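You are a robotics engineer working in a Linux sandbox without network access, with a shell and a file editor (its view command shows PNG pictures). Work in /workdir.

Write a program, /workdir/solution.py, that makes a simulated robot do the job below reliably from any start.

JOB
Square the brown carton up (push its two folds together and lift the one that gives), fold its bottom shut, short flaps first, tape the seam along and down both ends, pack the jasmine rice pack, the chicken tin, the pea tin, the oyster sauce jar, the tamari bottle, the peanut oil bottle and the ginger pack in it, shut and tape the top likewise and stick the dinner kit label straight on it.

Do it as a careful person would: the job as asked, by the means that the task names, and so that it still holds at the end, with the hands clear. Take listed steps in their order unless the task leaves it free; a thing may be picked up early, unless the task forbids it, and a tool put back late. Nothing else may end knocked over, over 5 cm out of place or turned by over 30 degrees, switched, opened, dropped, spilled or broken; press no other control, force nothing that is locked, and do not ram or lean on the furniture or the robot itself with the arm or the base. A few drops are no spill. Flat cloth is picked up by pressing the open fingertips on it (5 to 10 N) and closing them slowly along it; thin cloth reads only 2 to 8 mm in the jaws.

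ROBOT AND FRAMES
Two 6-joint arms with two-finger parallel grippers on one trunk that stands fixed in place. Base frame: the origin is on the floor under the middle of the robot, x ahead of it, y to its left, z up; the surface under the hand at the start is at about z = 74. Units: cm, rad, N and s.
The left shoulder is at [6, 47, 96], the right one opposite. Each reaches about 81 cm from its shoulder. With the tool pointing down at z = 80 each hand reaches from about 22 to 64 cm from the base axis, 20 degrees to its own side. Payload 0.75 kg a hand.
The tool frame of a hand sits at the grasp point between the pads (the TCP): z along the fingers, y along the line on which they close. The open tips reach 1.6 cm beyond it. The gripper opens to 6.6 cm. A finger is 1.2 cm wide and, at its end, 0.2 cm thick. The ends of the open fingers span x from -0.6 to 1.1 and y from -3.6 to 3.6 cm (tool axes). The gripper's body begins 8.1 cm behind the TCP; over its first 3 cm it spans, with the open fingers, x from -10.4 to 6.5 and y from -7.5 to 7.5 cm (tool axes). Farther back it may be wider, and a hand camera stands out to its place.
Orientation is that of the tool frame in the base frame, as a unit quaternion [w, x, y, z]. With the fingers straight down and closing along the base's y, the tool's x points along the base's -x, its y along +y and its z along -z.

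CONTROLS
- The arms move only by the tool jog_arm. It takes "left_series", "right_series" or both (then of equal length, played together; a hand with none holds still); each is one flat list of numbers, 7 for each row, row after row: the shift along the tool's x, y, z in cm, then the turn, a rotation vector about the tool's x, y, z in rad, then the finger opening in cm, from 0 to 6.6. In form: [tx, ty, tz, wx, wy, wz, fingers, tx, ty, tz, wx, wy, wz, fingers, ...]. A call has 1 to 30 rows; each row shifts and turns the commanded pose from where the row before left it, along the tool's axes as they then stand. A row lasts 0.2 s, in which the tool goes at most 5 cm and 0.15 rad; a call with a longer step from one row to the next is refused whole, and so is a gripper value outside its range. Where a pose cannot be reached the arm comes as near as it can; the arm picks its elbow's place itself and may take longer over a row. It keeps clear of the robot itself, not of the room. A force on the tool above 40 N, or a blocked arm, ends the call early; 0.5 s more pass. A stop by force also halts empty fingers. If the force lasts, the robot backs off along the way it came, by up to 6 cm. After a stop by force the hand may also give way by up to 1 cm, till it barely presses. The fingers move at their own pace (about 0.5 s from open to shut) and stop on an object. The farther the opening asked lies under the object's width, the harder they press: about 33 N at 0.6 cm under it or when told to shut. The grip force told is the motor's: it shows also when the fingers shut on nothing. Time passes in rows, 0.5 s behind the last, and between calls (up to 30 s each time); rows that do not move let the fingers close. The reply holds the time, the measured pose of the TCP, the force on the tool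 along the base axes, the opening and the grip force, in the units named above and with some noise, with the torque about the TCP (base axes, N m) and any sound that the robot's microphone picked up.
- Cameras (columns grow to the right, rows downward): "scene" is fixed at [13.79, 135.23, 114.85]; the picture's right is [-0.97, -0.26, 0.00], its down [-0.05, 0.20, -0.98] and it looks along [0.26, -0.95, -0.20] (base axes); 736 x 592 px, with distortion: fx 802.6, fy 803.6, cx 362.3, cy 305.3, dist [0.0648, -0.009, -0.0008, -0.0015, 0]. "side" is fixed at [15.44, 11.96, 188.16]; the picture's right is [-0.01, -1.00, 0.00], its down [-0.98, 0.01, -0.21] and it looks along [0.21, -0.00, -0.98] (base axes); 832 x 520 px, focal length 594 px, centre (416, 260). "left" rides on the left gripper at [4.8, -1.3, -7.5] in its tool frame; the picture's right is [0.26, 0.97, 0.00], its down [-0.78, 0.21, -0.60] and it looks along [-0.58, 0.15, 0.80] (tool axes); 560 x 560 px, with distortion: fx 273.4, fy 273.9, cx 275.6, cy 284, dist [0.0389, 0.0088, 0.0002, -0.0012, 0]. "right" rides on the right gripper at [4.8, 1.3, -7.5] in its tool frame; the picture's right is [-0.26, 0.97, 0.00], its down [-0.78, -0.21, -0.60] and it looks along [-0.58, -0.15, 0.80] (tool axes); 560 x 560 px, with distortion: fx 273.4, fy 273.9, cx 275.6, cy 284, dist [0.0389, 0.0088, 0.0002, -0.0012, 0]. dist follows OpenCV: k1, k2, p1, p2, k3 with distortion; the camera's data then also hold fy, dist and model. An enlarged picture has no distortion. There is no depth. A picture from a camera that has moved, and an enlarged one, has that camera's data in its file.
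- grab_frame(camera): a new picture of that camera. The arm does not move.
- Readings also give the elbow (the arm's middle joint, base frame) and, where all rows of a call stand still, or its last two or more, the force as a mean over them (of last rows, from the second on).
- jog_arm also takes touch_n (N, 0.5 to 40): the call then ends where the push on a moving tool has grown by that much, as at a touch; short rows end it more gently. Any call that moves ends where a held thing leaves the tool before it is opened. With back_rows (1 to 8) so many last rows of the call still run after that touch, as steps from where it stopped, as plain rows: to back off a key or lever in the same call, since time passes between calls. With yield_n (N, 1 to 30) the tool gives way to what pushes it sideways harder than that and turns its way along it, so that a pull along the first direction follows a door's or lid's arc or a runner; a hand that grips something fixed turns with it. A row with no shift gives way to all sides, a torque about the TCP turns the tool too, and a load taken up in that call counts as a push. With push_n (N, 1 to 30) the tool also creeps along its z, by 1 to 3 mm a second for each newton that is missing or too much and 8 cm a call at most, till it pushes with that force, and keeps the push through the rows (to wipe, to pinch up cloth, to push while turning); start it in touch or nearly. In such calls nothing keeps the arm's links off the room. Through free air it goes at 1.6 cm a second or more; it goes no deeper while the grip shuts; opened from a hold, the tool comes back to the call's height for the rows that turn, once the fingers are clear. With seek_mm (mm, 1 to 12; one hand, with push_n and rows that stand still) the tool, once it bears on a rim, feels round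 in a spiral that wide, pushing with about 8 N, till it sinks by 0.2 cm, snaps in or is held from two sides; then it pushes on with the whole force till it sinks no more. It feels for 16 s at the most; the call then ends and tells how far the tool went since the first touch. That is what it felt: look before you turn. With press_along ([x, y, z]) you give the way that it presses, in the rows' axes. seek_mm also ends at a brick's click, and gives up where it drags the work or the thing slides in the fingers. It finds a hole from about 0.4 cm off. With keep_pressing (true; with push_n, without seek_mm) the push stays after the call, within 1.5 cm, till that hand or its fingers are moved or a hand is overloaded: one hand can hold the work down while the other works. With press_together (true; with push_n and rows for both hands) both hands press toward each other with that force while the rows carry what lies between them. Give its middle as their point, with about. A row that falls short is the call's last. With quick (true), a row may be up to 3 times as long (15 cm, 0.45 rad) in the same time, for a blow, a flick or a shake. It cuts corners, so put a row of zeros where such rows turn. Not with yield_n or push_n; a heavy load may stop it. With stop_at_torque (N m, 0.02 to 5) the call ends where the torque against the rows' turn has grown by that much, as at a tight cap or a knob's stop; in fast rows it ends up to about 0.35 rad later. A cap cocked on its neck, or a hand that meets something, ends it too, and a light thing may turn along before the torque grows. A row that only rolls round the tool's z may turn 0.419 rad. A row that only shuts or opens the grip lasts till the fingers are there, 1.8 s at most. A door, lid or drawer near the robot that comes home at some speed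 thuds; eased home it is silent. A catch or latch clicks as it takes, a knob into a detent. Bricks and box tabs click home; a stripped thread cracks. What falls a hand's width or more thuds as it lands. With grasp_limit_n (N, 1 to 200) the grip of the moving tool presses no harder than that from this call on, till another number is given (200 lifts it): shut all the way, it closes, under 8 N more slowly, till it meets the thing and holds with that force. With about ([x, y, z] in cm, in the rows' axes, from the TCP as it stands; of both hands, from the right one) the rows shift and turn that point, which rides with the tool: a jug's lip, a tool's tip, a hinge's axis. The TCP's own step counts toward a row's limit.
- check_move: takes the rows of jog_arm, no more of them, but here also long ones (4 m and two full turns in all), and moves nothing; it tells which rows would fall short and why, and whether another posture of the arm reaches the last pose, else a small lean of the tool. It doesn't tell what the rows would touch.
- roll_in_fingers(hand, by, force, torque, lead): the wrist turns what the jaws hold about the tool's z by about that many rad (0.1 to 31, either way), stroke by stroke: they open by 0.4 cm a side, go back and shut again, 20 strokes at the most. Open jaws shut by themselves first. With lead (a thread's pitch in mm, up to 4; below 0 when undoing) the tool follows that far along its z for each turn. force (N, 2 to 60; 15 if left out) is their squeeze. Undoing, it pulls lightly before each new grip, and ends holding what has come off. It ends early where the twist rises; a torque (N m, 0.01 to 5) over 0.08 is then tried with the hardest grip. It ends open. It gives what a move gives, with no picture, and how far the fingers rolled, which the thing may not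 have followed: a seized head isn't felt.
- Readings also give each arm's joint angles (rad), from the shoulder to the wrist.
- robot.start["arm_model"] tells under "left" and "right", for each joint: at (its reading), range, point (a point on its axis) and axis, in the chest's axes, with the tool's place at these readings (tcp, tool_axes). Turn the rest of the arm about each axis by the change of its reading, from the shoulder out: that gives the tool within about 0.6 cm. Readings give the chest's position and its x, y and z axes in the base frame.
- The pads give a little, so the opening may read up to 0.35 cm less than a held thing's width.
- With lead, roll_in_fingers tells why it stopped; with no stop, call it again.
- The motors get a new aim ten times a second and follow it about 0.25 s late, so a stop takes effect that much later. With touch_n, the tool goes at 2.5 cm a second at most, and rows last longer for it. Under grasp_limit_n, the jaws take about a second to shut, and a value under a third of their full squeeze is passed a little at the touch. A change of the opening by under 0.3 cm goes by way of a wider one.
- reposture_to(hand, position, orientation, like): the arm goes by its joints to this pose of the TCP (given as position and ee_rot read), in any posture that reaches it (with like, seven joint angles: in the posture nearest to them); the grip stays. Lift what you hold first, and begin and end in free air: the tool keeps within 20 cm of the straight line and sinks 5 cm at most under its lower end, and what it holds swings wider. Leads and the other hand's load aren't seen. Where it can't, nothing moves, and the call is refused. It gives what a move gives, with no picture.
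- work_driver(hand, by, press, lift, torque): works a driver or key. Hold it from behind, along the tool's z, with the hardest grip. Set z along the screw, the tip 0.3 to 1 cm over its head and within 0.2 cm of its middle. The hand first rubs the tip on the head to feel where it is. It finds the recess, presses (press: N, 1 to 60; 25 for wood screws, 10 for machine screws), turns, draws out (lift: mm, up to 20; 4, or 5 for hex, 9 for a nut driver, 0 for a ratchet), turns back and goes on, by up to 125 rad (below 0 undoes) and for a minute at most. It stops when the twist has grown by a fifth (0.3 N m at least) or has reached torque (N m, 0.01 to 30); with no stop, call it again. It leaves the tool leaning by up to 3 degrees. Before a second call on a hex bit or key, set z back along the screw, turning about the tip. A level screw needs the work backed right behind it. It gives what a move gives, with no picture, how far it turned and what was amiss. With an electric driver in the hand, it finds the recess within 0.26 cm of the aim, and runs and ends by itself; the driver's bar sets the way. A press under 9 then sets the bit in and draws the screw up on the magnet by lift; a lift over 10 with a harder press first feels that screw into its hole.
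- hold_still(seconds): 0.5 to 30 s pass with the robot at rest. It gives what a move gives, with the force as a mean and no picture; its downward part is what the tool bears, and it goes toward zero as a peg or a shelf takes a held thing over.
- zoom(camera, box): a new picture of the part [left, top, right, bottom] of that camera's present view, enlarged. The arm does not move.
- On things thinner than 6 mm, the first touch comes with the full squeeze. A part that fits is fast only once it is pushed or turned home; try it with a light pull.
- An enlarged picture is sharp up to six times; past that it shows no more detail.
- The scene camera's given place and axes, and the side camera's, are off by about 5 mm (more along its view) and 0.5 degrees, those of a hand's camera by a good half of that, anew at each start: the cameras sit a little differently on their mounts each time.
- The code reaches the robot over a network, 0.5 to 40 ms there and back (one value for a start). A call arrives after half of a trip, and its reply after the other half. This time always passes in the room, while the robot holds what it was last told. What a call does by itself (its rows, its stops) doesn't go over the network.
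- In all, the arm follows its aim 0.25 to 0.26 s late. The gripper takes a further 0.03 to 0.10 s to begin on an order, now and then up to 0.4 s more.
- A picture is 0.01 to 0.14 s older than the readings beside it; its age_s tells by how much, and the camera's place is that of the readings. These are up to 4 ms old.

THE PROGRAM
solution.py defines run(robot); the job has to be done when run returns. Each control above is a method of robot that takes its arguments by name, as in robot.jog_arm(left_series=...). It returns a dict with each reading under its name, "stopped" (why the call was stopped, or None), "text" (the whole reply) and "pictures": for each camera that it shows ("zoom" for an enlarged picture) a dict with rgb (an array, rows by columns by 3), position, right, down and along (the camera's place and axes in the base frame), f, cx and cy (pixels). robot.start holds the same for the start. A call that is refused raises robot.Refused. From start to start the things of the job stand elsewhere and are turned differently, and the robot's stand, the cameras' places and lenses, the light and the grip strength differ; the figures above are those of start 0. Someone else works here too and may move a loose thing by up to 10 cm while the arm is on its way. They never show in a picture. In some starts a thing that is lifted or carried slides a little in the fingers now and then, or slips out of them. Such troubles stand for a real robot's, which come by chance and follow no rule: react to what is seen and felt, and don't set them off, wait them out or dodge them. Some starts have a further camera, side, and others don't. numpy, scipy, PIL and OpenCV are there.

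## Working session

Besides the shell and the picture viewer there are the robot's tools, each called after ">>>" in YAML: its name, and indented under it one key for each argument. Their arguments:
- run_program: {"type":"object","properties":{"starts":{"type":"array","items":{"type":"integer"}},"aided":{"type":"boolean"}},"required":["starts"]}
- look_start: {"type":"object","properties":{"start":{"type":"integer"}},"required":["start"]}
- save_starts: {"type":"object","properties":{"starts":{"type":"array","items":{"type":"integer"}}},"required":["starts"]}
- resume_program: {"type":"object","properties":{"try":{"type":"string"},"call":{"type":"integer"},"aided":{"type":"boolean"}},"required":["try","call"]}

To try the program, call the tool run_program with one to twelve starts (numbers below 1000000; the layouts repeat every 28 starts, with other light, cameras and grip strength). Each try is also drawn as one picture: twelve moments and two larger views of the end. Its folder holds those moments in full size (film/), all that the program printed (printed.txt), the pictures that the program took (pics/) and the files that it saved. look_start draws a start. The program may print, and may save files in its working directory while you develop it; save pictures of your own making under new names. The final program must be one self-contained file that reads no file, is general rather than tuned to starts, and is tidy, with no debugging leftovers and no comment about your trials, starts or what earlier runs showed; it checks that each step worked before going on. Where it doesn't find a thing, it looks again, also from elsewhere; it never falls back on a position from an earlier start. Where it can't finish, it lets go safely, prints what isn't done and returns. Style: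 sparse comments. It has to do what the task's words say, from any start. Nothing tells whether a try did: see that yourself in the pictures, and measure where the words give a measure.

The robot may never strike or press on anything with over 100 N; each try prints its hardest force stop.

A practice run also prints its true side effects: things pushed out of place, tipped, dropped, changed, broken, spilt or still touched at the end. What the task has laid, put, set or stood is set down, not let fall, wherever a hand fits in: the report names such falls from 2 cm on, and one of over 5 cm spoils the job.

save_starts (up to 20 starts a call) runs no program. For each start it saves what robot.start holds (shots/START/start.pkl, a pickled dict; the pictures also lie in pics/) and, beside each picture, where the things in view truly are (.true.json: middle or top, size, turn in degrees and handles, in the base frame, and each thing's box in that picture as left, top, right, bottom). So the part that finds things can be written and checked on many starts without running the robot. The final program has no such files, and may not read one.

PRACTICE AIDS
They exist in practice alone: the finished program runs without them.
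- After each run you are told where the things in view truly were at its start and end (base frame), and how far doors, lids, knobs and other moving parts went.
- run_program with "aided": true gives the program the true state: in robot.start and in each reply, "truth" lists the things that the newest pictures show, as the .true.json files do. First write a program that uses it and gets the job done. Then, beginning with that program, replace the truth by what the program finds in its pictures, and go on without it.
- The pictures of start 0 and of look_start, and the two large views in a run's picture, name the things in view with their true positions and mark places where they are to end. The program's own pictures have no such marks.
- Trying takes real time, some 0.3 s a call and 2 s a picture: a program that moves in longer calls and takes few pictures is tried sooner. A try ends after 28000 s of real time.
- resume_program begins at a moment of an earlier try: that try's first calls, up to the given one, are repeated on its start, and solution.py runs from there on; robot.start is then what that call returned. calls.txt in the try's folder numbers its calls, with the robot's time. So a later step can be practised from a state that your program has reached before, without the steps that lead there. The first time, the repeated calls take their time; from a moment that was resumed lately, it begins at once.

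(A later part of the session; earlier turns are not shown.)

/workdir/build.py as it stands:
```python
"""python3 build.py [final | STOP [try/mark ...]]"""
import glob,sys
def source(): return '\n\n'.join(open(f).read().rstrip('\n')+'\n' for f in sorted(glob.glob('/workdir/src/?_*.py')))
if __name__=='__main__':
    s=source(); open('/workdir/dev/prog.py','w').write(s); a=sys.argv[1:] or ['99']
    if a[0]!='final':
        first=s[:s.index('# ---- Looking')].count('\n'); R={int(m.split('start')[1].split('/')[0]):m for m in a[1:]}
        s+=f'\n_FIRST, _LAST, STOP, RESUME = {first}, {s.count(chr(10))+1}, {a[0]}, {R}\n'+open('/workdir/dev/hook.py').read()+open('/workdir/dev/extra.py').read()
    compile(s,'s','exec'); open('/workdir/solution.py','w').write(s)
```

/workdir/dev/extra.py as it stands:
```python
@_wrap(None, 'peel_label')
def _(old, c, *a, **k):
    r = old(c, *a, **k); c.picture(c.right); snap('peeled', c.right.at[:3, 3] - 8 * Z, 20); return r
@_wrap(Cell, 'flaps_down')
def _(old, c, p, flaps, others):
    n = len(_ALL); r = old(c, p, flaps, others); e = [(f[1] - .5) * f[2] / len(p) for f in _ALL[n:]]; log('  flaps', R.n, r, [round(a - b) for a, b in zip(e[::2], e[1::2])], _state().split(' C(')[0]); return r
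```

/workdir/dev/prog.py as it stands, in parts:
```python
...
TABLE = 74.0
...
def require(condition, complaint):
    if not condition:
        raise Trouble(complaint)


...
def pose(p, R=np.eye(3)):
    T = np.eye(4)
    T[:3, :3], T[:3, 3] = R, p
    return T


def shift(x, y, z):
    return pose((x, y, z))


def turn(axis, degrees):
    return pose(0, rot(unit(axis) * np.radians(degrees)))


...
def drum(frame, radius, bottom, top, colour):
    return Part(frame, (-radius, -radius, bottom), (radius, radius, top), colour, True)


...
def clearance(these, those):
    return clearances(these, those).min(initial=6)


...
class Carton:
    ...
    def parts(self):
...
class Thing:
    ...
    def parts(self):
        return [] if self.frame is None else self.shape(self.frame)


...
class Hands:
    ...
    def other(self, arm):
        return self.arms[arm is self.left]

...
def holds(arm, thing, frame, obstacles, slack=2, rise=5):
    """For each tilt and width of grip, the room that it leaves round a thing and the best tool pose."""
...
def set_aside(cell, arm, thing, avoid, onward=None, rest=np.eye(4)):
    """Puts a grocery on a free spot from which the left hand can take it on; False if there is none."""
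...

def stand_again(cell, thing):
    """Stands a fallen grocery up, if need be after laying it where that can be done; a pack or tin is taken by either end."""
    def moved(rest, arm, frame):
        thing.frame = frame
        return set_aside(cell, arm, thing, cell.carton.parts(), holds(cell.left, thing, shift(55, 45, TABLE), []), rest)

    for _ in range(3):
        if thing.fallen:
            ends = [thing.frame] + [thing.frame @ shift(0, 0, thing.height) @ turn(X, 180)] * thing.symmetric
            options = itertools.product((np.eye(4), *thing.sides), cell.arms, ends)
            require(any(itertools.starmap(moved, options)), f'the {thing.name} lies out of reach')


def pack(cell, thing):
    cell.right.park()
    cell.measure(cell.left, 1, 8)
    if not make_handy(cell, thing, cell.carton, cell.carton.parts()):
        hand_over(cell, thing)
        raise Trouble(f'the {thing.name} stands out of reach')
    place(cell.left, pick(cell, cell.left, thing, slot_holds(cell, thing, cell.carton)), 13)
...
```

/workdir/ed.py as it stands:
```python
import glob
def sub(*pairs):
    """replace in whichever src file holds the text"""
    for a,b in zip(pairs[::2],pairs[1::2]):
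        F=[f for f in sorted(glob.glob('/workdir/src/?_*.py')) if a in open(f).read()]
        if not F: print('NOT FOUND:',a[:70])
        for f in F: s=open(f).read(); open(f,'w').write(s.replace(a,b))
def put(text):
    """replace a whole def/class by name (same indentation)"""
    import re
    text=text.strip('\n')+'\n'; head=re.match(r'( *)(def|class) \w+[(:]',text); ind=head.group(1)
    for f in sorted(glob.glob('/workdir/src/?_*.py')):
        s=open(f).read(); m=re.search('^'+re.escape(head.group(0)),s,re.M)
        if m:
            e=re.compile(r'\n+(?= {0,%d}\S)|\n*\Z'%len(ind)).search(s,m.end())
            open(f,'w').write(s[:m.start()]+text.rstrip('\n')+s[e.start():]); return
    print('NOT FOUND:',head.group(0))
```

```bash
cd /workdir && python3 - <<'EOF'
from ed import *
put('''def stand_again(cell, thing):
    """Stands a fallen grocery up, if need be after laying it elsewhere or moving a neighbour away."""
    def moved(rest, arm, frame):
        thing.frame = frame
        return set_aside(cell, arm, thing, carton, holds(cell.left, thing, shift(55, 45, TABLE), []), rest)

    def freed():
        around = [drum(pose(thing.parts()[0].frame[:3, 3]), 11, -3, 9, None)]
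        near = [other for other in cell.groceries if clearance(other.parts(), around) < 0 and clearance(other.parts(), carton) > 1]
        near.sort(key=lambda other: clearance(other.parts(), thing.parts()))
        return any(set_aside(cell, cell.left, other, carton + around) for other in near if not other.fallen)

    for _ in range(5):
        if thing.fallen:
            carton = cell.carton.parts()
            ends = [thing.frame] + [thing.frame @ shift(0, 0, thing.height) @ turn(X, 180)] * thing.symmetric
            options = itertools.product((np.eye(4), *thing.sides), cell.arms, ends)
            require(any(itertools.starmap(moved, options)) or freed(), f'the {thing.name} lies out of reach')
''')
EOF
cd dev; timeout 280 python3 falls.py 7 3 5 2 24 20 1 4 6 10 12 13 > /tmp/a 2>&1 & sleep 1; timeout 280 python3 falls.py 14 15 17 19 23 25 27 0 8 9 11 16; wait; cat /tmp/a
```

```text
14: moves 2  + + + + + + + cpu 13
15: moves 5  + + + + + + + cpu 19
17: moves 6  + + + + + + + cpu 19
19: moves 6  + + + + + + + cpu 25
23: moves 5  + + + + + + + cpu 13
25: moves 4  [X0 [63. 20.] y-91 -0.1 -0.1] + + [X3 [64.  8.] y81 -1.0 -1.0] + + + cpu 37
27: moves 6  + + + + [X4 [64. 32.] y200 -0.3 -0.3] + + cpu 33
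0: moves 5  + + + + + [X5 [63. 53.] y200 -1.0 -1.0] + cpu 22
8: moves 4  + + + + + + + cpu 11
9: moves 5  + + + + + + + cpu 18
11: moves 2  + + + + + [X5 [61. 18.] y169 -1.0 -1.0] + cpu 9
16: moves 8  + + + + + + + cpu 25
7: moves 6  + + + + + + + cpu 48
3: moves 7  + + + + + + + cpu 44
5: moves 5  + + + + + + + cpu 21
2: moves 4  + + + + + + + cpu 15
24: moves 5  + + + + + + + cpu 32
20: moves 4  + + + + + + [X6 [23. 26.] y-67 0.4 -1.0] cpu 14
1: moves 6  + + + + + + + cpu 46
4: moves 3  + + + + + + + cpu 14
6: moves 4  + + + + + [X5 [31. 27.] y74 1.0 -0.1] + cpu 12
10: moves 4  + + + OFF + + + cpu 11
12: moves 6  + + + + [X4 [62. 31.] y160 -1.0 -1.0] + + cpu 15
```

```bash
cd /workdir && sed -i 's/clearance(other.parts(), carton) > 1\]/clearance(other.parts(), carton) > 2]/' src/f_groceries.py && timeout 420 ./dry.sh 0 1 2 3 4 5 6 7 8 9 10 11 12 13 24 25 26 27 14 15 16 17 18 19 20 21 22 23; awk 'length>140' src/*.py
```

```text
0:ok 1:ok 2: 4[make room tq 12.3 ('l', [2053, 1422, 1299])] 57 45 21 21 154 256 0 46 31 26 23 23 22 21 23 27 111 273 69 ok 3:ok 4:ok 5:ok 6:ok 7:ok 8:ok 9:ok 10:ok 11:22[pack the peanut oil bottle tq 12.1 ('l', [2063, 1333, 1230])] 24 22 111 262 77 ok 12:ok 13:ok 24: 4[make room tq 12.2 ('l', [2053, 1422, 1299])] 71 44 22 21 154 247 0 46 31 28 28 23 23 23 22 24 111 263 77 ok 25: 5[make room tq 12.3 ('r', [2053, 1423, 1423])] 64 45 20 21 154 253 0 46 31 25 24 24[pack the oyster sauce jar tq 12.4 ('l', [2063, 1333, 1230])] 22 21 21 24 111 268 63 ok 26:ok 27:ok room 0.06 [(2053, '<lambda>'), (1422, 'make_room'), (1299, 'make_handy'), (1289, 'set_aside'), (1220, 'pick')] left [-0.52, 0.84, 1.04, 0.52, 0.69, -0.83] 14: 4[make room tq 12.5 ('l', [2053, 1422, 1299])] 36 49 22 21 154 245 0 48 31 27 31 27 24 22 25 29 111 259 65 ok 15:ok 16: 5[make room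 tq 12.0 ('r', [2053, 1423, 1423])] 107 48 20 21 154 252 19 50 31 26 23 25 26 23 22 21 111 269 67 ok 17: 4[make room tq 12.5 ('l', [2053, 1422, 1299])] 96 45 22 21 154 246 0 46 31 27 28 26 24 23 22 25 111 262 66 ok 18:ok 19:ok 20:ok 21:ok 22:ok 23: 4[make room tq 12.4 ('l', [2053, 1422, 1299])] 80 48 20 21 154 257 0 46 31 27 29 25 25 21 22 24 111 270 80 ok 
```

```bash
cd /workdir && python3 build.py final && cp solution.py sol_v3.py && cp -r src src_090 && diff sol_v2.py sol_v3.py | grep -c '^[<>]' && grep -n "pickle\|open(\|truth" solution.py
```

```text
46
```

>>> run_program:
  starts: [136,137,138,139,140,141,142,143,144,145,146,147]

```text
start 136: the program ran to its end; ended at 1065 s after 624 calls; force stops 0; side effects: none; picture: runs/090_start136/film.png
truly, at the start (base frame, cm): brown carton middle [44.7, 3.0, 74.2], turned -90.0 degrees; jasmine rice pack middle [65.9, 10.6, 78.4], turned 143.0 degrees; brown carton inside top [39.7, 3.0, 82.3], turned -90.0 degrees; chicken tin middle [31.7, 22.5, 77.0], turned 116.0 degrees; pea tin middle [49.5, 39.2, 77.7], turned -28.0 degrees; oyster sauce jar middle [66.8, 38.3, 77.3], turned -179.0 degrees; tamari bottle middle [57.2, 27.5, 78.5], turned 33.0 degrees; peanut oil bottle middle [42.8, 20.2, 78.0], turned 15.0 degrees; ginger pack middle [33.3, 42.4, 77.0], turned 4.0 degrees; dinner kit label middle [66.7, -36.0, 81.5], turned -90.0 degrees; brown carton front bottom flap middle [35.1, 3.0, 74.2], turned to 0.0 degrees (shut 90.0, open 0.0); brown carton left bottom flap middle [35.5, 6.0, 74.8], turned to 0.0 degrees (shut 90.0, open 0.0); brown carton back bottom flap middle [35.1, -13.0, 75.1], turned to 0.0 degrees (shut 90.0, open 0.0); brown carton left wall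 middle [44.7, 6.0, 74.8], turned to 2.0 degrees (shut 90.0, open 0.0); brown carton back wall middle [44.7, -13.0, 75.1], turned to 178.0 degrees (shut 90.0, open 0.0); brown carton left top flap middle [53.9, 6.0, 74.8], turned to 0.0 degrees (shut 90.0, open 0.0)
truly, at the end (base frame, cm): brown carton middle [41.1, 6.6, 79.7], turned -31.0 degrees; jasmine rice pack middle [29.2, 1.5, 79.1], turned 150.0 degrees; brown carton inside top [36.9, -0.5, 74.8], turned -31.0 degrees; chicken tin middle [43.1, -0.9, 77.7], turned -70.0 degrees; pea tin middle [41.0, -6.9, 78.4], turned -59.0 degrees; oyster sauce jar middle [37.2, -1.6, 77.8], turned 169.0 degrees; tamari bottle middle [32.4, 6.4, 79.2], turned 37.0 degrees; peanut oil bottle middle [33.4, -4.1, 78.3], turned -66.0 degrees; ginger pack middle [37.9, 4.3, 77.3], turned -121.0 degrees; dinner kit label middle [34.3, -3.3, 85.5], turned -119.0 degrees; red tape gun middle [46.6, -39.0, 76.9], turned 9.0 degrees; knob bezel middle [41.7, 58.7, 74.4], turned -90.0 degrees; stove knob middle [49.7, 59.2, 75.4], turned -60.0 degrees; knob bezel middle [41.7, 66.7, 74.4], turned -90.0 degrees; igniter cap middle [57.2, 59.2, 75.5], turned -90.0 degrees; brown carton back top flap middle [34.4, -3.8, 85.3], turned to 90.2 degrees (shut 90.0, open 0.0)
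truly, parts that move: brown carton front bottom flap turns from 90 (shut) to 0 (open) degrees: 0 at the start, -1.4 to 90.4 on the way, 90 at the end; brown carton left bottom flap turns from 90 (shut) to 0 (open) degrees: 0 at the start, -3.9 to 153.3 on the way, 89.7 at the end; brown carton back bottom flap turns from 90 (shut) to 0 (open) degrees: 0 at the start, -8.1 to 90.5 on the way, 90 at the end; brown carton left wall turns from 90 (shut) to 0 (open) degrees: 2 at the start, 2 to 135 on the way, 91.6 at the end; brown carton back wall turns from 90 (shut) to 0 (open) degrees: 178 at the start, 86.1 to 178 on the way, 88.4 at the end; brown carton left top flap turns from 90 (shut) to 0 (open) degrees: 0 at the start, -102.2 to 97.6 on the way, 90 at the end; brown carton front top flap turns from 90 (shut) to 0 (open) degrees: 0 at the start, -110.9 to 90.3 on the way, 90.2 at the end; brown carton right wall turns from 90 (shut) to 0 (open) degrees: 2 at the start, 2 to 135 on the way, 91.6 at the end

start 137: the program ran to its end; ended at 1122 s after 645 calls; force stops 0; side effects: none; picture: runs/090_start137/film.png
truly, at the start (base frame, cm): brown carton middle [44.7, -7.0, 74.2], turned -90.0 degrees; jasmine rice pack middle [64.4, 27.4, 78.4], turned 118.0 degrees; brown carton inside top [39.7, -7.0, 82.3], turned -90.0 degrees; chicken tin middle [63.9, -11.4, 77.0], turned -88.0 degrees; pea tin middle [38.8, 35.1, 77.7], turned -72.0 degrees; oyster sauce jar middle [65.0, 10.1, 77.3], turned 180.0 degrees; tamari bottle middle [49.1, 14.5, 78.5], turned 167.0 degrees; peanut oil bottle middle [45.9, 34.7, 78.0], turned -69.0 degrees; ginger pack middle [29.8, 14.9, 77.0], turned 120.0 degrees; dinner kit label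 middle [66.7, -46.0, 81.5], turned -90.0 degrees; brown carton back bottom flap middle [35.1, -23.0, 75.1], turned to 0.0 degrees (shut 90.0, open 0.0); brown carton back wall middle [44.7, -23.0, 75.1], turned to 178.0 degrees (shut 90.0, open 0.0); brown carton front bottom flap middle [35.1, -7.0, 74.2], turned to 0.0 degrees (shut 90.0, open 0.0); brown carton left bottom flap middle [35.5, -4.0, 74.8], turned to 0.0 degrees (shut 90.0, open 0.0); brown carton left wall middle [44.7, -4.0, 74.8], turned to 2.0 degrees (shut 90.0, open 0.0); brown carton back top flap middle [54.3, -23.0, 75.1], turned to 0.0 degrees (shut 90.0, open 0.0)
truly, at the end (base frame, cm): brown carton middle [41.5, 5.9, 79.7], turned -32.0 degrees; jasmine rice pack middle [29.6, 1.0, 79.1], turned 148.0 degrees; brown carton inside top [37.2, -1.1, 74.8], turned -32.0 degrees; chicken tin middle [43.7, -1.6, 77.7], turned 15.0 degrees; pea tin middle [40.8, -7.6, 78.4], turned -89.0 degrees; oyster sauce jar middle [37.5, -2.3, 77.8], turned 55.0 degrees; tamari bottle middle [32.4, 6.1, 79.2], turned -177.0 degrees; peanut oil bottle middle [33.4, -4.5, 78.3], turned -177.0 degrees; ginger pack middle [38.3, 3.7, 77.3], turned 58.0 degrees; dinner kit label middle [34.8, -4.3, 85.5], turned -122.0 degrees; red tape gun middle [45.6, -48.7, 76.9], turned 10.0 degrees; knob bezel middle [41.7, 48.7, 74.4], turned -90.0 degrees; stove knob middle [49.7, 49.2, 75.4], turned -60.0 degrees; knob bezel middle [41.7, 56.7, 74.4], turned -90.0 degrees; stove knob middle [49.7, 56.7, 75.4], turned -120.0 degrees; igniter cap middle [57.2, 49.2, 75.5], turned -90.0 degrees
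truly, parts that move: brown carton back bottom flap turns from 90 (shut) to 0 (open) degrees: 0 at the start, -8.3 to 90.4 on the way, 90 at the end; brown carton back wall turns from 90 (shut) to 0 (open) degrees: 178 at the start, 86.9 to 178 on the way, 88.4 at the end; brown carton front bottom flap turns from 90 (shut) to 0 (open) degrees: 0 at the start, -5.5 to 90.4 on the way, 90 at the end; brown carton left bottom flap turns from 90 (shut) to 0 (open) degrees: 0 at the start, -3 to 145.3 on the way, 89.7 at the end; brown carton left wall turns from 90 (shut) to 0 (open) degrees: 2 at the start, 2 to 135 on the way, 91.6 at the end; brown carton back top flap turns from 90 (shut) to 0 (open) degrees: 0 at the start, -110.7 to 90.3 on the way, 90.2 at the end; brown carton left top flap turns from 90 (shut) to 0 (open) degrees: 0 at the start, -102.3 to 96.8 on the way, 89.9 at the end; brown carton right bottom flap turns from 90 (shut) to 0 (open) degrees: -0 at the start, -0 to 152.9 on the way, 89.9 at the end

start 138: the program ran to its end; ended at 1057 s after 603 calls; force stops 0; side effects: none; picture: runs/090_start138/film.png
truly, at the start (base frame, cm): brown carton middle [44.7, 8.0, 74.2], turned -90.0 degrees; jasmine rice pack middle [31.3, 38.6, 78.4], turned 162.0 degrees; brown carton inside top [39.7, 8.0, 82.3], turned -90.0 degrees; chicken tin middle [53.1, 30.5, 77.0], turned 168.0 degrees; pea tin middle [63.1, 13.4, 77.7], turned 106.0 degrees; oyster sauce jar middle [35.6, 47.8, 77.3], turned -118.0 degrees; tamari bottle middle [61.1, 44.0, 78.5], turned 158.0 degrees; peanut oil bottle middle [52.9, 22.9, 78.0], turned 94.0 degrees; ginger pack middle [38.9, 40.2, 77.0], turned 29.0 degrees; dinner kit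 label middle [66.7, -31.0, 81.5], turned -90.0 degrees; brown carton front bottom flap middle [35.1, 8.0, 74.2], turned to 0.0 degrees (shut 90.0, open 0.0); brown carton back bottom flap middle [35.1, -8.0, 75.1], turned to 0.0 degrees (shut 90.0, open 0.0); brown carton left bottom flap middle [35.5, 11.0, 74.8], turned to 0.0 degrees (shut 90.0, open 0.0); brown carton right bottom flap middle [35.5, -11.0, 74.5], turned to -0.0 degrees (shut 90.0, open 0.0); brown carton back wall middle [44.7, -8.0, 75.1], turned to 178.0 degrees (shut 90.0, open 0.0); brown carton left wall middle [44.7, 11.0, 74.8], turned to 2.0 degrees (shut 90.0, open 0.0)
truly, at the end (base frame, cm): brown carton middle [40.9, 6.2, 79.7], turned -32.0 degrees; jasmine rice pack middle [29.0, 1.3, 79.1], turned 148.0 degrees; brown carton inside top [36.5, -0.7, 74.8], turned -32.0 degrees; chicken tin middle [43.1, -1.0, 77.7], turned -176.0 degrees; pea tin middle [40.1, -7.4, 78.4], turned 130.0 degrees; oyster sauce jar middle [36.9, -1.7, 77.8], turned -97.0 degrees; tamari bottle middle [32.3, 6.3, 79.2], turned 141.0 degrees; peanut oil bottle middle [32.6, -4.3, 78.3], turned -28.0 degrees; ginger pack middle [37.8, 4.0, 77.5], turned -123.0 degrees; dinner kit label middle [33.8, -3.3, 85.5], turned -122.0 degrees; red tape gun middle [45.6, -34.2, 76.9], turned 10.0 degrees; knob bezel middle [41.7, 63.7, 74.4], turned -90.0 degrees; stove knob middle [49.7, 64.2, 75.4], turned -60.0 degrees; brown carton back top flap middle [33.9, -3.9, 85.3], turned to 90.2 degrees (shut 90.0, open 0.0); brown carton back wall middle [31.7, -7.3, 79.7], turned to 88.1 degrees (shut 90.0, open 0.0); brown carton right top flap middle [42.4, -4.2, 84.9], turned to 89.9 degrees (shut 90.0, open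 0.0)
truly, parts that move: brown carton front bottom flap turns from 90 (shut) to 0 (open) degrees: 0 at the start, -3.7 to 90.4 on the way, 90 at the end; brown carton back bottom flap turns from 90 (shut) to 0 (open) degrees: 0 at the start, -8.1 to 90.4 on the way, 90 at the end; brown carton left bottom flap turns from 90 (shut) to 0 (open) degrees: 0 at the start, -2.9 to 155.3 on the way, 89.7 at the end; brown carton right bottom flap turns from 90 (shut) to 0 (open) degrees: -0 at the start, -1.3 to 150.9 on the way, 89.7 at the end; brown carton back wall turns from 90 (shut) to 0 (open) degrees: 178 at the start, 87.7 to 178 on the way, 88.1 at the end; brown carton left wall turns from 90 (shut) to 0 (open) degrees: 2 at the start, 2 to 135 on the way, 91.9 at the end; brown carton left top flap turns from 90 (shut) to 0 (open) degrees: 0 at the start, -102.5 to 99.6 on the way, 89.9 at the end; brown carton front top flap turns from 90 (shut) to 0 (open) degrees: 0 at the start, -114.8 to 90.3 on the way, 90.2 at the end

start 139: the program ran to its end; ended at 1055 s after 618 calls; force stops 0; side effects: none; picture: runs/090_start139/film.png
truly, at the start (base frame, cm): brown carton middle [35.5, -2.7, 74.2], turned -80.0 degrees; jasmine rice pack middle [55.0, 20.8, 78.4], turned -130.0 degrees; brown carton inside top [30.6, -3.5, 82.3], turned -80.0 degrees; chicken tin middle [52.0, 28.8, 77.0], turned 96.0 degrees; pea tin middle [58.3, 37.1, 77.7], turned -52.0 degrees; oyster sauce jar middle [40.2, 26.3, 77.3], turned -80.0 degrees; tamari bottle middle [44.9, 16.0, 78.5], turned 48.0 degrees; peanut oil bottle middle [28.4, 26.5, 78.0], turned -158.0 degrees; ginger pack middle [42.6, 33.8, 77.0], turned 91.0 degrees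; dinner kit label middle [69.1, -31.6, 81.5], turned -105.0 degrees; brown carton left wall middle [34.9, 0.3, 74.8], turned to 2.0 degrees (shut 90.0, open 0.0); brown carton left bottom flap middle [25.8, -1.3, 74.8], turned to 0.0 degrees (shut 90.0, open 0.0); brown carton front bottom flap middle [26.0, -4.3, 74.2], turned to 0.0 degrees (shut 90.0, open 0.0); brown carton left top flap middle [44.0, 1.9, 74.8], turned to 0.0 degrees (shut 90.0, open 0.0); brown carton front top flap middle [44.9, -1.0, 74.2], turned to 0.0 degrees (shut 90.0, open 0.0); brown carton back wall middle [38.2, -18.4, 75.1], turned to 178.0 degrees (shut 90.0, open 0.0)
truly, at the end (base frame, cm): brown carton middle [41.4, 5.5, 79.7], turned -32.0 degrees; jasmine rice pack middle [29.3, 0.9, 79.1], turned 148.0 degrees; brown carton inside top [37.0, -1.4, 74.8], turned -32.0 degrees; chicken tin middle [43.2, -2.3, 77.7], turned 71.0 degrees; pea tin middle [40.3, -8.1, 78.4], turned -44.0 degrees; oyster sauce jar middle [37.0, -2.5, 77.8], turned -54.0 degrees; tamari bottle middle [32.3, 5.9, 79.2], turned 61.0 degrees; peanut oil bottle middle [33.2, -4.9, 78.3], turned -170.0 degrees; ginger pack middle [38.2, 3.4, 77.3], turned 57.0 degrees; dinner kit label middle [34.2, -3.8, 85.5], turned -122.0 degrees; red tape gun middle [42.2, -39.0, 76.9], turned 11.0 degrees; knob bezel middle [36.7, 53.7, 74.4], turned -90.0 degrees; stove knob middle [44.7, 54.2, 75.4], turned -60.0 degrees; igniter cap middle [52.2, 54.2, 75.5], turned -90.0 degrees; knob bezel middle [36.7, 61.7, 74.4], turned -90.0 degrees; stove knob middle [44.7, 61.7, 75.4], turned -120.0 degrees
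truly, parts that move: brown carton left wall turns from 90 (shut) to 0 (open) degrees: 2 at the start, 2 to 135 on the way, 92.1 at the end; brown carton left bottom flap turns from 90 (shut) to 0 (open) degrees: 0 at the start, -2.3 to 154.8 on the way, 89.7 at the end; brown carton front bottom flap turns from 90 (shut) to 0 (open) degrees: 0 at the start, -7.3 to 90.4 on the way, 90 at the end; brown carton left top flap turns from 90 (shut) to 0 (open) degrees: 0 at the start, -102.6 to 100 on the way, 89.9 at the end; brown carton front top flap turns from 90 (shut) to 0 (open) degrees: 0 at the start, -116.2 to 90.3 on the way, 90.2 at the end; brown carton back wall turns from 90 (shut) to 0 (open) degrees: 178 at the start, 87 to 178 on the way, 87.9 at the end; brown carton back bottom flap turns from 90 (shut) to 0 (open) degrees: 0 at the start, -9.5 to 90.4 on the way, 90 at the end; brown carton back top flap turns from 90 (shut) to 0 (open) degrees: 0 at the start, -115.6 to 90.3 on the way, 90.2 at the end

start 140: the program ran to its end; ended at 1068 s after 626 calls; force stops 0; side effects: none; picture: runs/090_start140/film.png
truly, at the start (base frame, cm): brown carton middle [46.1, 5.3, 74.2], turned -102.0 degrees; jasmine rice pack middle [48.2, 43.9, 78.4], turned 143.0 degrees; brown carton inside top [41.2, 6.3, 82.3], turned -102.0 degrees; chicken tin middle [65.9, 17.1, 77.0], turned 174.0 degrees; pea tin middle [61.0, 39.0, 77.7], turned -65.0 degrees; oyster sauce jar middle [46.7, 30.9, 77.3], turned 89.0 degrees; tamari bottle middle [32.0, 35.0, 78.5], turned 75.0 degrees; peanut oil bottle middle [53.4, 33.2, 78.0], turned -109.0 degrees; ginger pack middle [60.7, 28.2, 77.0], turned -103.0 degrees; dinner kit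 label middle [69.3, -31.4, 81.5], turned -110.0 degrees; brown carton back bottom flap middle [33.3, -8.4, 75.1], turned to 0.0 degrees (shut 90.0, open 0.0); brown carton right bottom flap middle [33.1, -11.4, 74.5], turned to -0.0 degrees (shut 90.0, open 0.0); brown carton front bottom flap middle [36.6, 7.3, 74.2], turned to 0.0 degrees (shut 90.0, open 0.0); brown carton left bottom flap middle [37.7, 10.2, 74.8], turned to 0.0 degrees (shut 90.0, open 0.0); brown carton back wall middle [42.8, -10.4, 75.1], turned to 178.0 degrees (shut 90.0, open 0.0); brown carton left wall middle [46.7, 8.2, 74.8], turned to 2.0 degrees (shut 90.0, open 0.0)
truly, at the end (base frame, cm): brown carton middle [40.4, 6.4, 79.7], turned -31.0 degrees; jasmine rice pack middle [28.2, 1.5, 79.1], turned 149.0 degrees; brown carton inside top [36.1, -0.6, 74.8], turned -31.0 degrees; chicken tin middle [42.4, -1.1, 77.7], turned 6.0 degrees; pea tin middle [40.1, -6.9, 78.4], turned -147.0 degrees; oyster sauce jar middle [36.2, -1.7, 77.8], turned 122.0 degrees; tamari bottle middle [31.4, 6.5, 79.2], turned 83.0 degrees; peanut oil bottle middle [32.4, -4.1, 78.3], turned 150.0 degrees; ginger pack middle [37.3, 4.3, 77.3], turned -121.0 degrees; dinner kit label middle [33.7, -3.4, 85.5], turned -121.0 degrees; red tape gun middle [44.3, -34.8, 76.9], turned 17.0 degrees; knob bezel middle [41.7, 63.7, 74.4], turned -90.0 degrees; stove knob middle [49.7, 64.2, 75.4], turned -60.0 degrees; brown carton back top flap middle [33.6, -3.8, 85.3], turned to 90.2 degrees (shut 90.0, open 0.0); brown carton back wall middle [31.5, -7.3, 79.7], turned to 88.1 degrees (shut 90.0, open 0.0)
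truly, parts that move: brown carton back bottom flap turns from 90 (shut) to 0 (open) degrees: 0 at the start, -7.2 to 90.4 on the way, 90 at the end; brown carton right bottom flap turns from 90 (shut) to 0 (open) degrees: -0 at the start, -1.3 to 153.1 on the way, 89.7 at the end; brown carton front bottom flap turns from 90 (shut) to 0 (open) degrees: 0 at the start, -1.5 to 90.4 on the way, 90 at the end; brown carton left bottom flap turns from 90 (shut) to 0 (open) degrees: 0 at the start, -4.1 to 150.2 on the way, 89.7 at the end; brown carton back wall turns from 90 (shut) to 0 (open) degrees: 178 at the start, 87.7 to 178 on the way, 88.1 at the end; brown carton left wall turns from 90 (shut) to 0 (open) degrees: 2 at the start, 2 to 135 on the way, 91.9 at the end; brown carton left top flap turns from 90 (shut) to 0 (open) degrees: 0 at the start, -102.3 to 99.6 on the way, 90 at the end; brown carton front top flap turns from 90 (shut) to 0 (open) degrees: 0 at the start, -113.8 to 90.3 on the way, 90.2 at the end

start 141: the program ran to its end; ended at 931 s after 540 calls; force stops 0; side effects: none; picture: runs/090_start141/film.png
truly, at the start (base frame, cm): brown carton middle [48.8, -12.9, 74.2], turned -87.0 degrees; jasmine rice pack middle [57.6, 8.3, 78.4], turned 39.0 degrees; brown carton inside top [43.8, -13.1, 82.3], turned -87.0 degrees; chicken tin middle [48.9, 9.6, 77.0], turned -147.0 degrees; pea tin middle [56.1, 23.0, 77.7], turned 141.0 degrees; oyster sauce jar middle [43.4, 19.0, 77.3], turned 136.0 degrees; tamari bottle middle [46.3, 28.1, 78.5], turned -18.0 degrees; peanut oil bottle middle [35.2, 33.1, 78.0], turned -167.0 degrees; ginger pack middle [30.3, 17.2, 77.0], turned 165.0 degrees; dinner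 kit label middle [75.1, -42.8, 81.5], turned -114.0 degrees; brown carton left bottom flap middle [39.4, -10.4, 74.8], turned to 0.0 degrees (shut 90.0, open 0.0); brown carton front bottom flap middle [39.1, -13.4, 74.2], turned to 0.0 degrees (shut 90.0, open 0.0); brown carton left wall middle [48.6, -9.9, 74.8], turned to 2.0 degrees (shut 90.0, open 0.0); brown carton back bottom flap middle [40.0, -29.4, 75.1], turned to 0.0 degrees (shut 90.0, open 0.0); brown carton right bottom flap middle [40.6, -32.3, 74.5], turned to -0.0 degrees (shut 90.0, open 0.0); brown carton back wall middle [49.6, -28.8, 75.1], turned to 178.0 degrees (shut 90.0, open 0.0)
truly, at the end (base frame, cm): brown carton middle [42.7, 5.7, 79.7], turned -33.0 degrees; jasmine rice pack middle [30.7, 0.9, 79.1], turned 147.0 degrees; brown carton inside top [38.2, -1.2, 74.8], turned -33.0 degrees; chicken tin middle [44.6, -2.1, 77.7], turned -61.0 degrees; pea tin middle [41.9, -8.0, 78.4], turned 44.0 degrees; oyster sauce jar middle [38.5, -2.4, 77.8], turned 112.0 degrees; tamari bottle middle [33.8, 6.0, 79.2], turned 37.0 degrees; peanut oil bottle middle [34.7, -4.5, 78.3], turned 169.0 degrees; ginger pack middle [39.3, 3.4, 77.3], turned -124.0 degrees; dinner kit label middle [75.1, -42.8, 81.5], turned -114.0 degrees; knob bezel middle [41.7, 48.7, 74.4], turned -90.0 degrees; stove knob middle [49.7, 49.2, 75.4], turned -60.0 degrees; knob bezel middle [41.7, 56.7, 74.4], turned -90.0 degrees; red tape gun middle [62.0, -42.7, 80.5], turned 157.0 degrees; stove knob middle [49.7, 56.7, 75.4], turned -120.0 degrees; igniter cap middle [57.2, 49.2, 75.5], turned -90.0 degrees
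truly, parts that move: brown carton left bottom flap turns from 90 (shut) to 0 (open) degrees: 0 at the start, -4.2 to 149.1 on the way, 89.7 at the end; brown carton front bottom flap turns from 90 (shut) to 0 (open) degrees: 0 at the start, -2.8 to 90.4 on the way, 90 at the end; brown carton left wall turns from 90 (shut) to 0 (open) degrees: 2 at the start, 2 to 135 on the way, 92.2 at the end; brown carton back bottom flap turns from 90 (shut) to 0 (open) degrees: 0 at the start, -4.4 to 90.4 on the way, 90 at the end; brown carton right bottom flap turns from 90 (shut) to 0 (open) degrees: -0 at the start, -1.3 to 152.2 on the way, 89.8 at the end; brown carton back wall turns from 90 (shut) to 0 (open) degrees: 178 at the start, 84.6 to 178 on the way, 87.8 at the end; brown carton right wall turns from 90 (shut) to 0 (open) degrees: 2 at the start, 2 to 135 on the way, 92.2 at the end; brown carton right top flap turns from 90 (shut) to 0 (open) degrees: -0 at the start, -106.1 to 95.8 on the way, 88.6 at the end
The tape gun is not back in its place: the tape gun lies out of reach.
the tape gun does not lie flat
Stopped because the tape gun does not lie flat. Not done: tape the top, stick the label on

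start 142: the program ran to its end; ended at 1074 s after 609 calls; force stops 0; side effects: none; picture: runs/090_start142/film.png
truly, at the start (base frame, cm): jasmine rice pack middle [54.8, 23.5, 78.4], turned -67.0 degrees; brown carton inside top [44.7, -7.0, 82.3], turned -90.0 degrees; chicken tin middle [70.1, 18.9, 77.0], turned -10.0 degrees; pea tin middle [49.0, 8.4, 77.7], turned 118.0 degrees; oyster sauce jar middle [66.9, 28.2, 77.3], turned -22.0 degrees; tamari bottle middle [44.9, 18.6, 78.5], turned 179.0 degrees; peanut oil bottle middle [47.7, 34.2, 78.0], turned -124.0 degrees; ginger pack middle [57.0, 33.1, 77.0], turned 48.0 degrees; dinner kit label middle [71.7, -46.0, 81.5], turned -90.0 degrees; brown carton left bottom flap middle [40.5, -4.0, 74.8], turned to 0.0 degrees (shut 90.0, open 0.0); brown carton front bottom flap middle [40.1, -7.0, 74.2], turned to 0.0 degrees (shut 90.0, open 0.0); burner head middle [46.7, 65.3, 75.2], turned -125.0 degrees; brown carton back bottom flap middle [40.1, -23.0, 75.1], turned to 0.0 degrees (shut 90.0, open 0.0); brown carton right bottom flap middle [40.5, -26.0, 74.5], turned to -0.0 degrees (shut 90.0, open 0.0); brown carton left wall middle [49.7, -4.0, 74.8], turned to 2.0 degrees (shut 90.0, open 0.0); knob bezel middle [46.7, 56.7, 74.4], turned -90.0 degrees
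truly, at the end (base frame, cm): brown carton middle [42.6, 5.3, 79.7], turned -32.0 degrees; jasmine rice pack middle [30.9, 0.6, 79.1], turned -32.0 degrees; brown carton inside top [38.2, -1.6, 74.8], turned -32.0 degrees; chicken tin middle [44.7, -2.5, 77.7], turned 26.0 degrees; pea tin middle [41.9, -8.4, 78.4], turned 105.0 degrees; oyster sauce jar middle [38.5, -2.9, 77.8], turned -30.0 degrees; tamari bottle middle [34.0, 5.3, 79.2], turned -38.0 degrees; peanut oil bottle middle [34.5, -5.4, 78.3], turned 137.0 degrees; ginger pack middle [39.3, 2.8, 77.3], turned -123.0 degrees; dinner kit label middle [35.6, -4.7, 85.5], turned -123.0 degrees; knob bezel middle [46.7, 48.7, 74.4], turned -90.0 degrees; red tape gun middle [51.3, -49.2, 76.9], turned 8.0 degrees; knob bezel middle [46.7, 56.7, 74.4], turned -90.0 degrees; stove knob middle [54.7, 49.2, 75.4], turned -60.0 degrees; stove knob middle [54.7, 56.7, 75.4], turned -120.0 degrees; burner head middle [46.7, 65.3, 75.2], turned -125.0 degrees
truly, parts that move: brown carton left bottom flap turns from 90 (shut) to 0 (open) degrees: 0 at the start, -5.2 to 151.2 on the way, 89.7 at the end; brown carton front bottom flap turns from 90 (shut) to 0 (open) degrees: 0 at the start, -1.4 to 90.4 on the way, 90 at the end; brown carton back bottom flap turns from 90 (shut) to 0 (open) degrees: 0 at the start, -4.4 to 90.4 on the way, 90 at the end; brown carton right bottom flap turns from 90 (shut) to 0 (open) degrees: -0 at the start, -0.6 to 148.3 on the way, 89.7 at the end; brown carton left wall turns from 90 (shut) to 0 (open) degrees: 2 at the start, 2 to 135 on the way, 91.6 at the end; brown carton right wall turns from 90 (shut) to 0 (open) degrees: 2 at the start, 2 to 135 on the way, 91.6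 at the end; brown carton back wall turns from 90 (shut) to 0 (open) degrees: 178 at the start, 83 to 178 on the way, 88.4 at the end; brown carton right top flap turns from 90 (shut) to 0 (open) degrees: -0 at the start, -111.1 to 95.5 on the way, 89.9 at the end

start 143: the program ran to its end; ended at 1104 s after 661 calls; force stops 0; side effects: none; picture: runs/090_start143/film.png
truly, at the start (base frame, cm): brown carton middle [45.2, -3.2, 74.2], turned -85.0 degrees; jasmine rice pack middle [32.3, 29.1, 78.4], turned 124.0 degrees; brown carton inside top [40.3, -3.6, 82.3], turned -85.0 degrees; chicken tin middle [34.4, 16.8, 77.0], turned 97.0 degrees; pea tin middle [44.2, 26.3, 77.7], turned 137.0 degrees; oyster sauce jar middle [61.2, 18.0, 77.3], turned 109.0 degrees; tamari bottle middle [55.9, 35.0, 78.5], turned 18.0 degrees; peanut oil bottle middle [43.9, 35.5, 78.0], turned 144.0 degrees; ginger pack middle [53.5, 25.4, 77.0], turned -131.0 degrees; dinner kit label middle [70.6, -29.9, 81.5], turned -113.0 degrees; brown carton front bottom flap middle [35.6, -4.0, 74.2], turned to 0.0 degrees (shut 90.0, open 0.0); brown carton left bottom flap middle [35.8, -0.9, 74.8], turned to 0.0 degrees (shut 90.0, open 0.0); brown carton back bottom flap middle [37.0, -19.9, 75.1], turned to 0.0 degrees (shut 90.0, open 0.0); brown carton left wall middle [45.0, -0.2, 74.8], turned to 2.0 degrees (shut 90.0, open 0.0); brown carton right bottom flap middle [37.6, -22.9, 74.5], turned to -0.0 degrees (shut 90.0, open 0.0); brown carton back wall middle [46.6, -19.1, 75.1], turned to 178.0 degrees (shut 90.0, open 0.0)
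truly, at the end (base frame, cm): brown carton middle [41.3, 5.4, 79.7], turned -33.0 degrees; jasmine rice pack middle [29.3, 0.8, 79.1], turned 147.0 degrees; chicken tin middle [43.4, -2.3, 77.7], turned -166.0 degrees; pea tin middle [40.1, -7.9, 78.4], turned 129.0 degrees; oyster sauce jar middle [37.1, -2.7, 77.8], turned 128.0 degrees; tamari bottle middle [32.4, 5.7, 79.2], turned 4.0 degrees; peanut oil bottle middle [33.0, -5.0, 78.3], turned 73.0 degrees; ginger pack middle [38.1, 3.1, 77.3], turned 56.0 degrees; dinner kit label middle [33.8, -3.8, 85.5], turned -122.0 degrees; red tape gun middle [46.6, -39.0, 76.9], turned 23.0 degrees; knob bezel middle [41.7, 58.7, 74.4], turned -90.0 degrees; stove knob middle [49.7, 59.2, 75.4], turned -60.0 degrees; knob bezel middle [41.7, 66.7, 74.4], turned -90.0 degrees; igniter cap middle [57.2, 59.2, 75.5], turned -90.0 degrees; stove knob middle [49.7, 66.7, 75.4], turned -120.0 degrees; brown carton back top flap middle [34.1, -4.6, 85.3], turned to 90.2 degrees (shut 90.0, open 0.0)
truly, parts that move: brown carton front bottom flap turns from 90 (shut) to 0 (open) degrees: 0 at the start, -2.6 to 90.4 on the way, 90 at the end; brown carton left bottom flap turns from 90 (shut) to 0 (open) degrees: 0 at the start, -4.1 to 150.9 on the way, 89.7 at the end; brown carton back bottom flap turns from 90 (shut) to 0 (open) degrees: 0 at the start, -9.1 to 90.4 on the way, 90 at the end; brown carton left wall turns from 90 (shut) to 0 (open) degrees: 2 at the start, 2 to 135 on the way, 91.9 at the end; brown carton right bottom flap turns from 90 (shut) to 0 (open) degrees: -0 at the start, -0.4 to 151.9 on the way, 89.7 at the end; brown carton back wall turns from 90 (shut) to 0 (open) degrees: 178 at the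 start, 87.3 to 178 on the way, 88.1 at the end; brown carton right wall turns from 90 (shut) to 0 (open) degrees: 2 at the start, 2 to 135 on the way, 91.9 at the end; brown carton left top flap turns from 90 (shut) to 0 (open) degrees: 0 at the start, -102.3 to 97.9 on the way, 89.9 at the end

start 144: the program ran to its end; ended at 990 s after 575 calls; force stops 3, the hardest at 56 N; side effects: none; picture: runs/090_start144/film.png
truly, at the start (base frame, cm): brown carton middle [44.7, 13.0, 74.2], turned -90.0 degrees; jasmine rice pack middle [61.6, 50.4, 78.4], turned -43.0 degrees; brown carton inside top [39.7, 13.0, 82.3], turned -90.0 degrees; chicken tin middle [53.0, 29.6, 77.0], turned -158.0 degrees; pea tin middle [35.5, 29.0, 77.7], turned -3.0 degrees; oyster sauce jar middle [32.7, 40.2, 77.3], turned 85.0 degrees; tamari bottle middle [63.8, 40.1, 78.5], turned 74.0 degrees; peanut oil bottle middle [62.8, 27.7, 78.0], turned 22.0 degrees; ginger pack middle [29.8, 46.9, 77.0], turned 35.0 degrees; dinner kit label middle [66.7, -26.0, 81.5], turned -90.0 degrees; brown carton back bottom flap middle [35.1, -3.0, 75.1], turned to 0.0 degrees (shut 90.0, open 0.0); brown carton right bottom flap middle [35.5, -6.0, 74.5], turned to -0.0 degrees (shut 90.0, open 0.0); brown carton back wall middle [44.7, -3.0, 75.1], turned to 178.0 degrees (shut 90.0, open 0.0); brown carton right wall middle [44.7, -6.0, 74.5], turned to 2.0 degrees (shut 90.0, open 0.0); brown carton front bottom flap middle [35.1, 13.0, 74.2], turned to 0.0 degrees (shut 90.0, open 0.0); brown carton left bottom flap middle [35.5, 16.0, 74.8], turned to 0.0 degrees (shut 90.0, open 0.0)
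truly, at the end (base frame, cm): brown carton middle [41.4, 6.0, 79.7], turned -32.0 degrees; jasmine rice pack middle [29.5, 0.9, 79.1], turned -32.0 degrees; brown carton inside top [37.1, -0.9, 74.8], turned -32.0 degrees; chicken tin middle [43.5, -1.3, 77.7], turned 180.0 degrees; pea tin middle [40.9, -7.5, 78.4], turned -81.0 degrees; oyster sauce jar middle [37.6, -2.0, 77.8], turned 122.0 degrees; tamari bottle middle [32.7, 6.0, 79.2], turned 61.0 degrees; peanut oil bottle middle [33.4, -4.5, 78.3], turned -86.0 degrees; ginger pack middle [38.3, 3.8, 77.3], turned -122.0 degrees; dinner kit label middle [66.7, -26.0, 81.5], turned -90.0 degrees; red tape gun middle [46.2, -28.5, 76.9], turned 8.0 degrees; knob bezel middle [41.7, 68.7, 74.4], turned -90.0 degrees; brown carton back top flap middle [34.6, -4.2, 85.3], turned to 89.9 degrees (shut 90.0, open 0.0); brown carton back wall middle [32.4, -7.7, 79.7], turned to 88.6 degrees (shut 90.0, open 0.0)
truly, parts that move: brown carton back bottom flap turns from 90 (shut) to 0 (open) degrees: 0 at the start, -7.2 to 90.5 on the way, 90 at the end; brown carton right bottom flap turns from 90 (shut) to 0 (open) degrees: -0 at the start, -1.3 to 153.1 on the way, 89.9 at the end; brown carton back wall turns from 90 (shut) to 0 (open) degrees: 178 at the start, 87.7 to 178 on the way, 88.6 at the end; brown carton right wall turns from 90 (shut) to 0 (open) degrees: 2 at the start, 2 to 135 on the way, 91.4 at the end; brown carton front bottom flap turns from 90 (shut) to 0 (open) degrees: 0 at the start, -0.8 to 90.5 on the way, 90 at the end; brown carton left bottom flap turns from 90 (shut) to 0 (open) degrees: 0 at the start, -4.3 to 153.4 on the way, 89.8 at the end; brown carton left wall turns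 from 90 (shut) to 0 (open) degrees: 2 at the start, 2 to 135 on the way, 91.5 at the end; brown carton left top flap turns from 90 (shut) to 0 (open) degrees: 0 at the start, -102.4 to 94.8 on the way, 90 at the end
the pea tin slipped out of the fingers
a hand is held up
Stopped because a hand is held up. Not done: tape the top, stick the label on

start 145: the program ran to its end; ended at 1108 s after 640 calls; force stops 0; side effects: none; picture: runs/090_start145/film.png
truly, at the start (base frame, cm): brown carton middle [42.8, -0.5, 74.2], turned -79.0 degrees; jasmine rice pack middle [49.5, 31.5, 78.4], turned -140.0 degrees; brown carton inside top [38.0, -1.5, 82.3], turned -79.0 degrees; chicken tin middle [64.7, 34.2, 77.0], turned -167.0 degrees; pea tin middle [35.6, 26.0, 77.7], turned 38.0 degrees; oyster sauce jar middle [32.6, 16.4, 77.3], turned -161.0 degrees; tamari bottle middle [45.0, 22.2, 78.5], turned -144.0 degrees; peanut oil bottle middle [50.6, 42.1, 78.0], turned -126.0 degrees; ginger pack middle [37.9, 40.5, 77.0], turned 23.0 degrees; dinner kit label middle [76.2, -34.4, 81.5], turned -107.0 degrees; brown carton front bottom flap middle [33.4, -2.4, 74.2], turned to 0.0 degrees (shut 90.0, open 0.0); brown carton left bottom flap middle [33.2, 0.6, 74.8], turned to 0.0 degrees (shut 90.0, open 0.0); brown carton back bottom flap middle [36.6, -18.1, 75.1], turned to 0.0 degrees (shut 90.0, open 0.0); brown carton left wall middle [42.2, 2.4, 74.8], turned to 2.0 degrees (shut 90.0, open 0.0); brown carton back wall middle [46.0, -16.2, 75.1], turned to 178.0 degrees (shut 90.0, open 0.0); brown carton right bottom flap middle [37.5, -21.0, 74.5], turned to -0.0 degrees (shut 90.0, open 0.0)
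truly, at the end (base frame, cm): brown carton middle [40.8, 6.1, 79.7], turned -33.0 degrees; jasmine rice pack middle [29.0, 1.5, 79.1], turned 148.0 degrees; brown carton inside top [36.4, -0.8, 74.8], turned -33.0 degrees; chicken tin middle [43.3, -1.6, 77.7], turned -145.0 degrees; pea tin middle [40.1, -7.1, 78.4], turned 54.0 degrees; oyster sauce jar middle [36.8, -2.1, 77.8], turned -156.0 degrees; tamari bottle middle [31.9, 6.3, 79.2], turned -132.0 degrees; peanut oil bottle middle [32.7, -4.5, 78.3], turned 161.0 degrees; ginger pack middle [37.6, 3.9, 77.3], turned -122.0 degrees; dinner kit label middle [33.6, -3.5, 85.5], turned -123.0 degrees; red tape gun middle [47.4, -35.7, 76.9], turned 5.0 degrees; knob bezel middle [41.7, 58.7, 74.4], turned -90.0 degrees; stove knob middle [49.7, 59.2, 75.4], turned -60.0 degrees; knob bezel middle [41.7, 66.7, 74.4], turned -90.0 degrees; igniter cap middle [57.2, 59.2, 75.5], turned -90.0 degrees; brown carton back top flap middle [33.7, -3.9, 85.3], turned to 90.2 degrees (shut 90.0, open 0.0)
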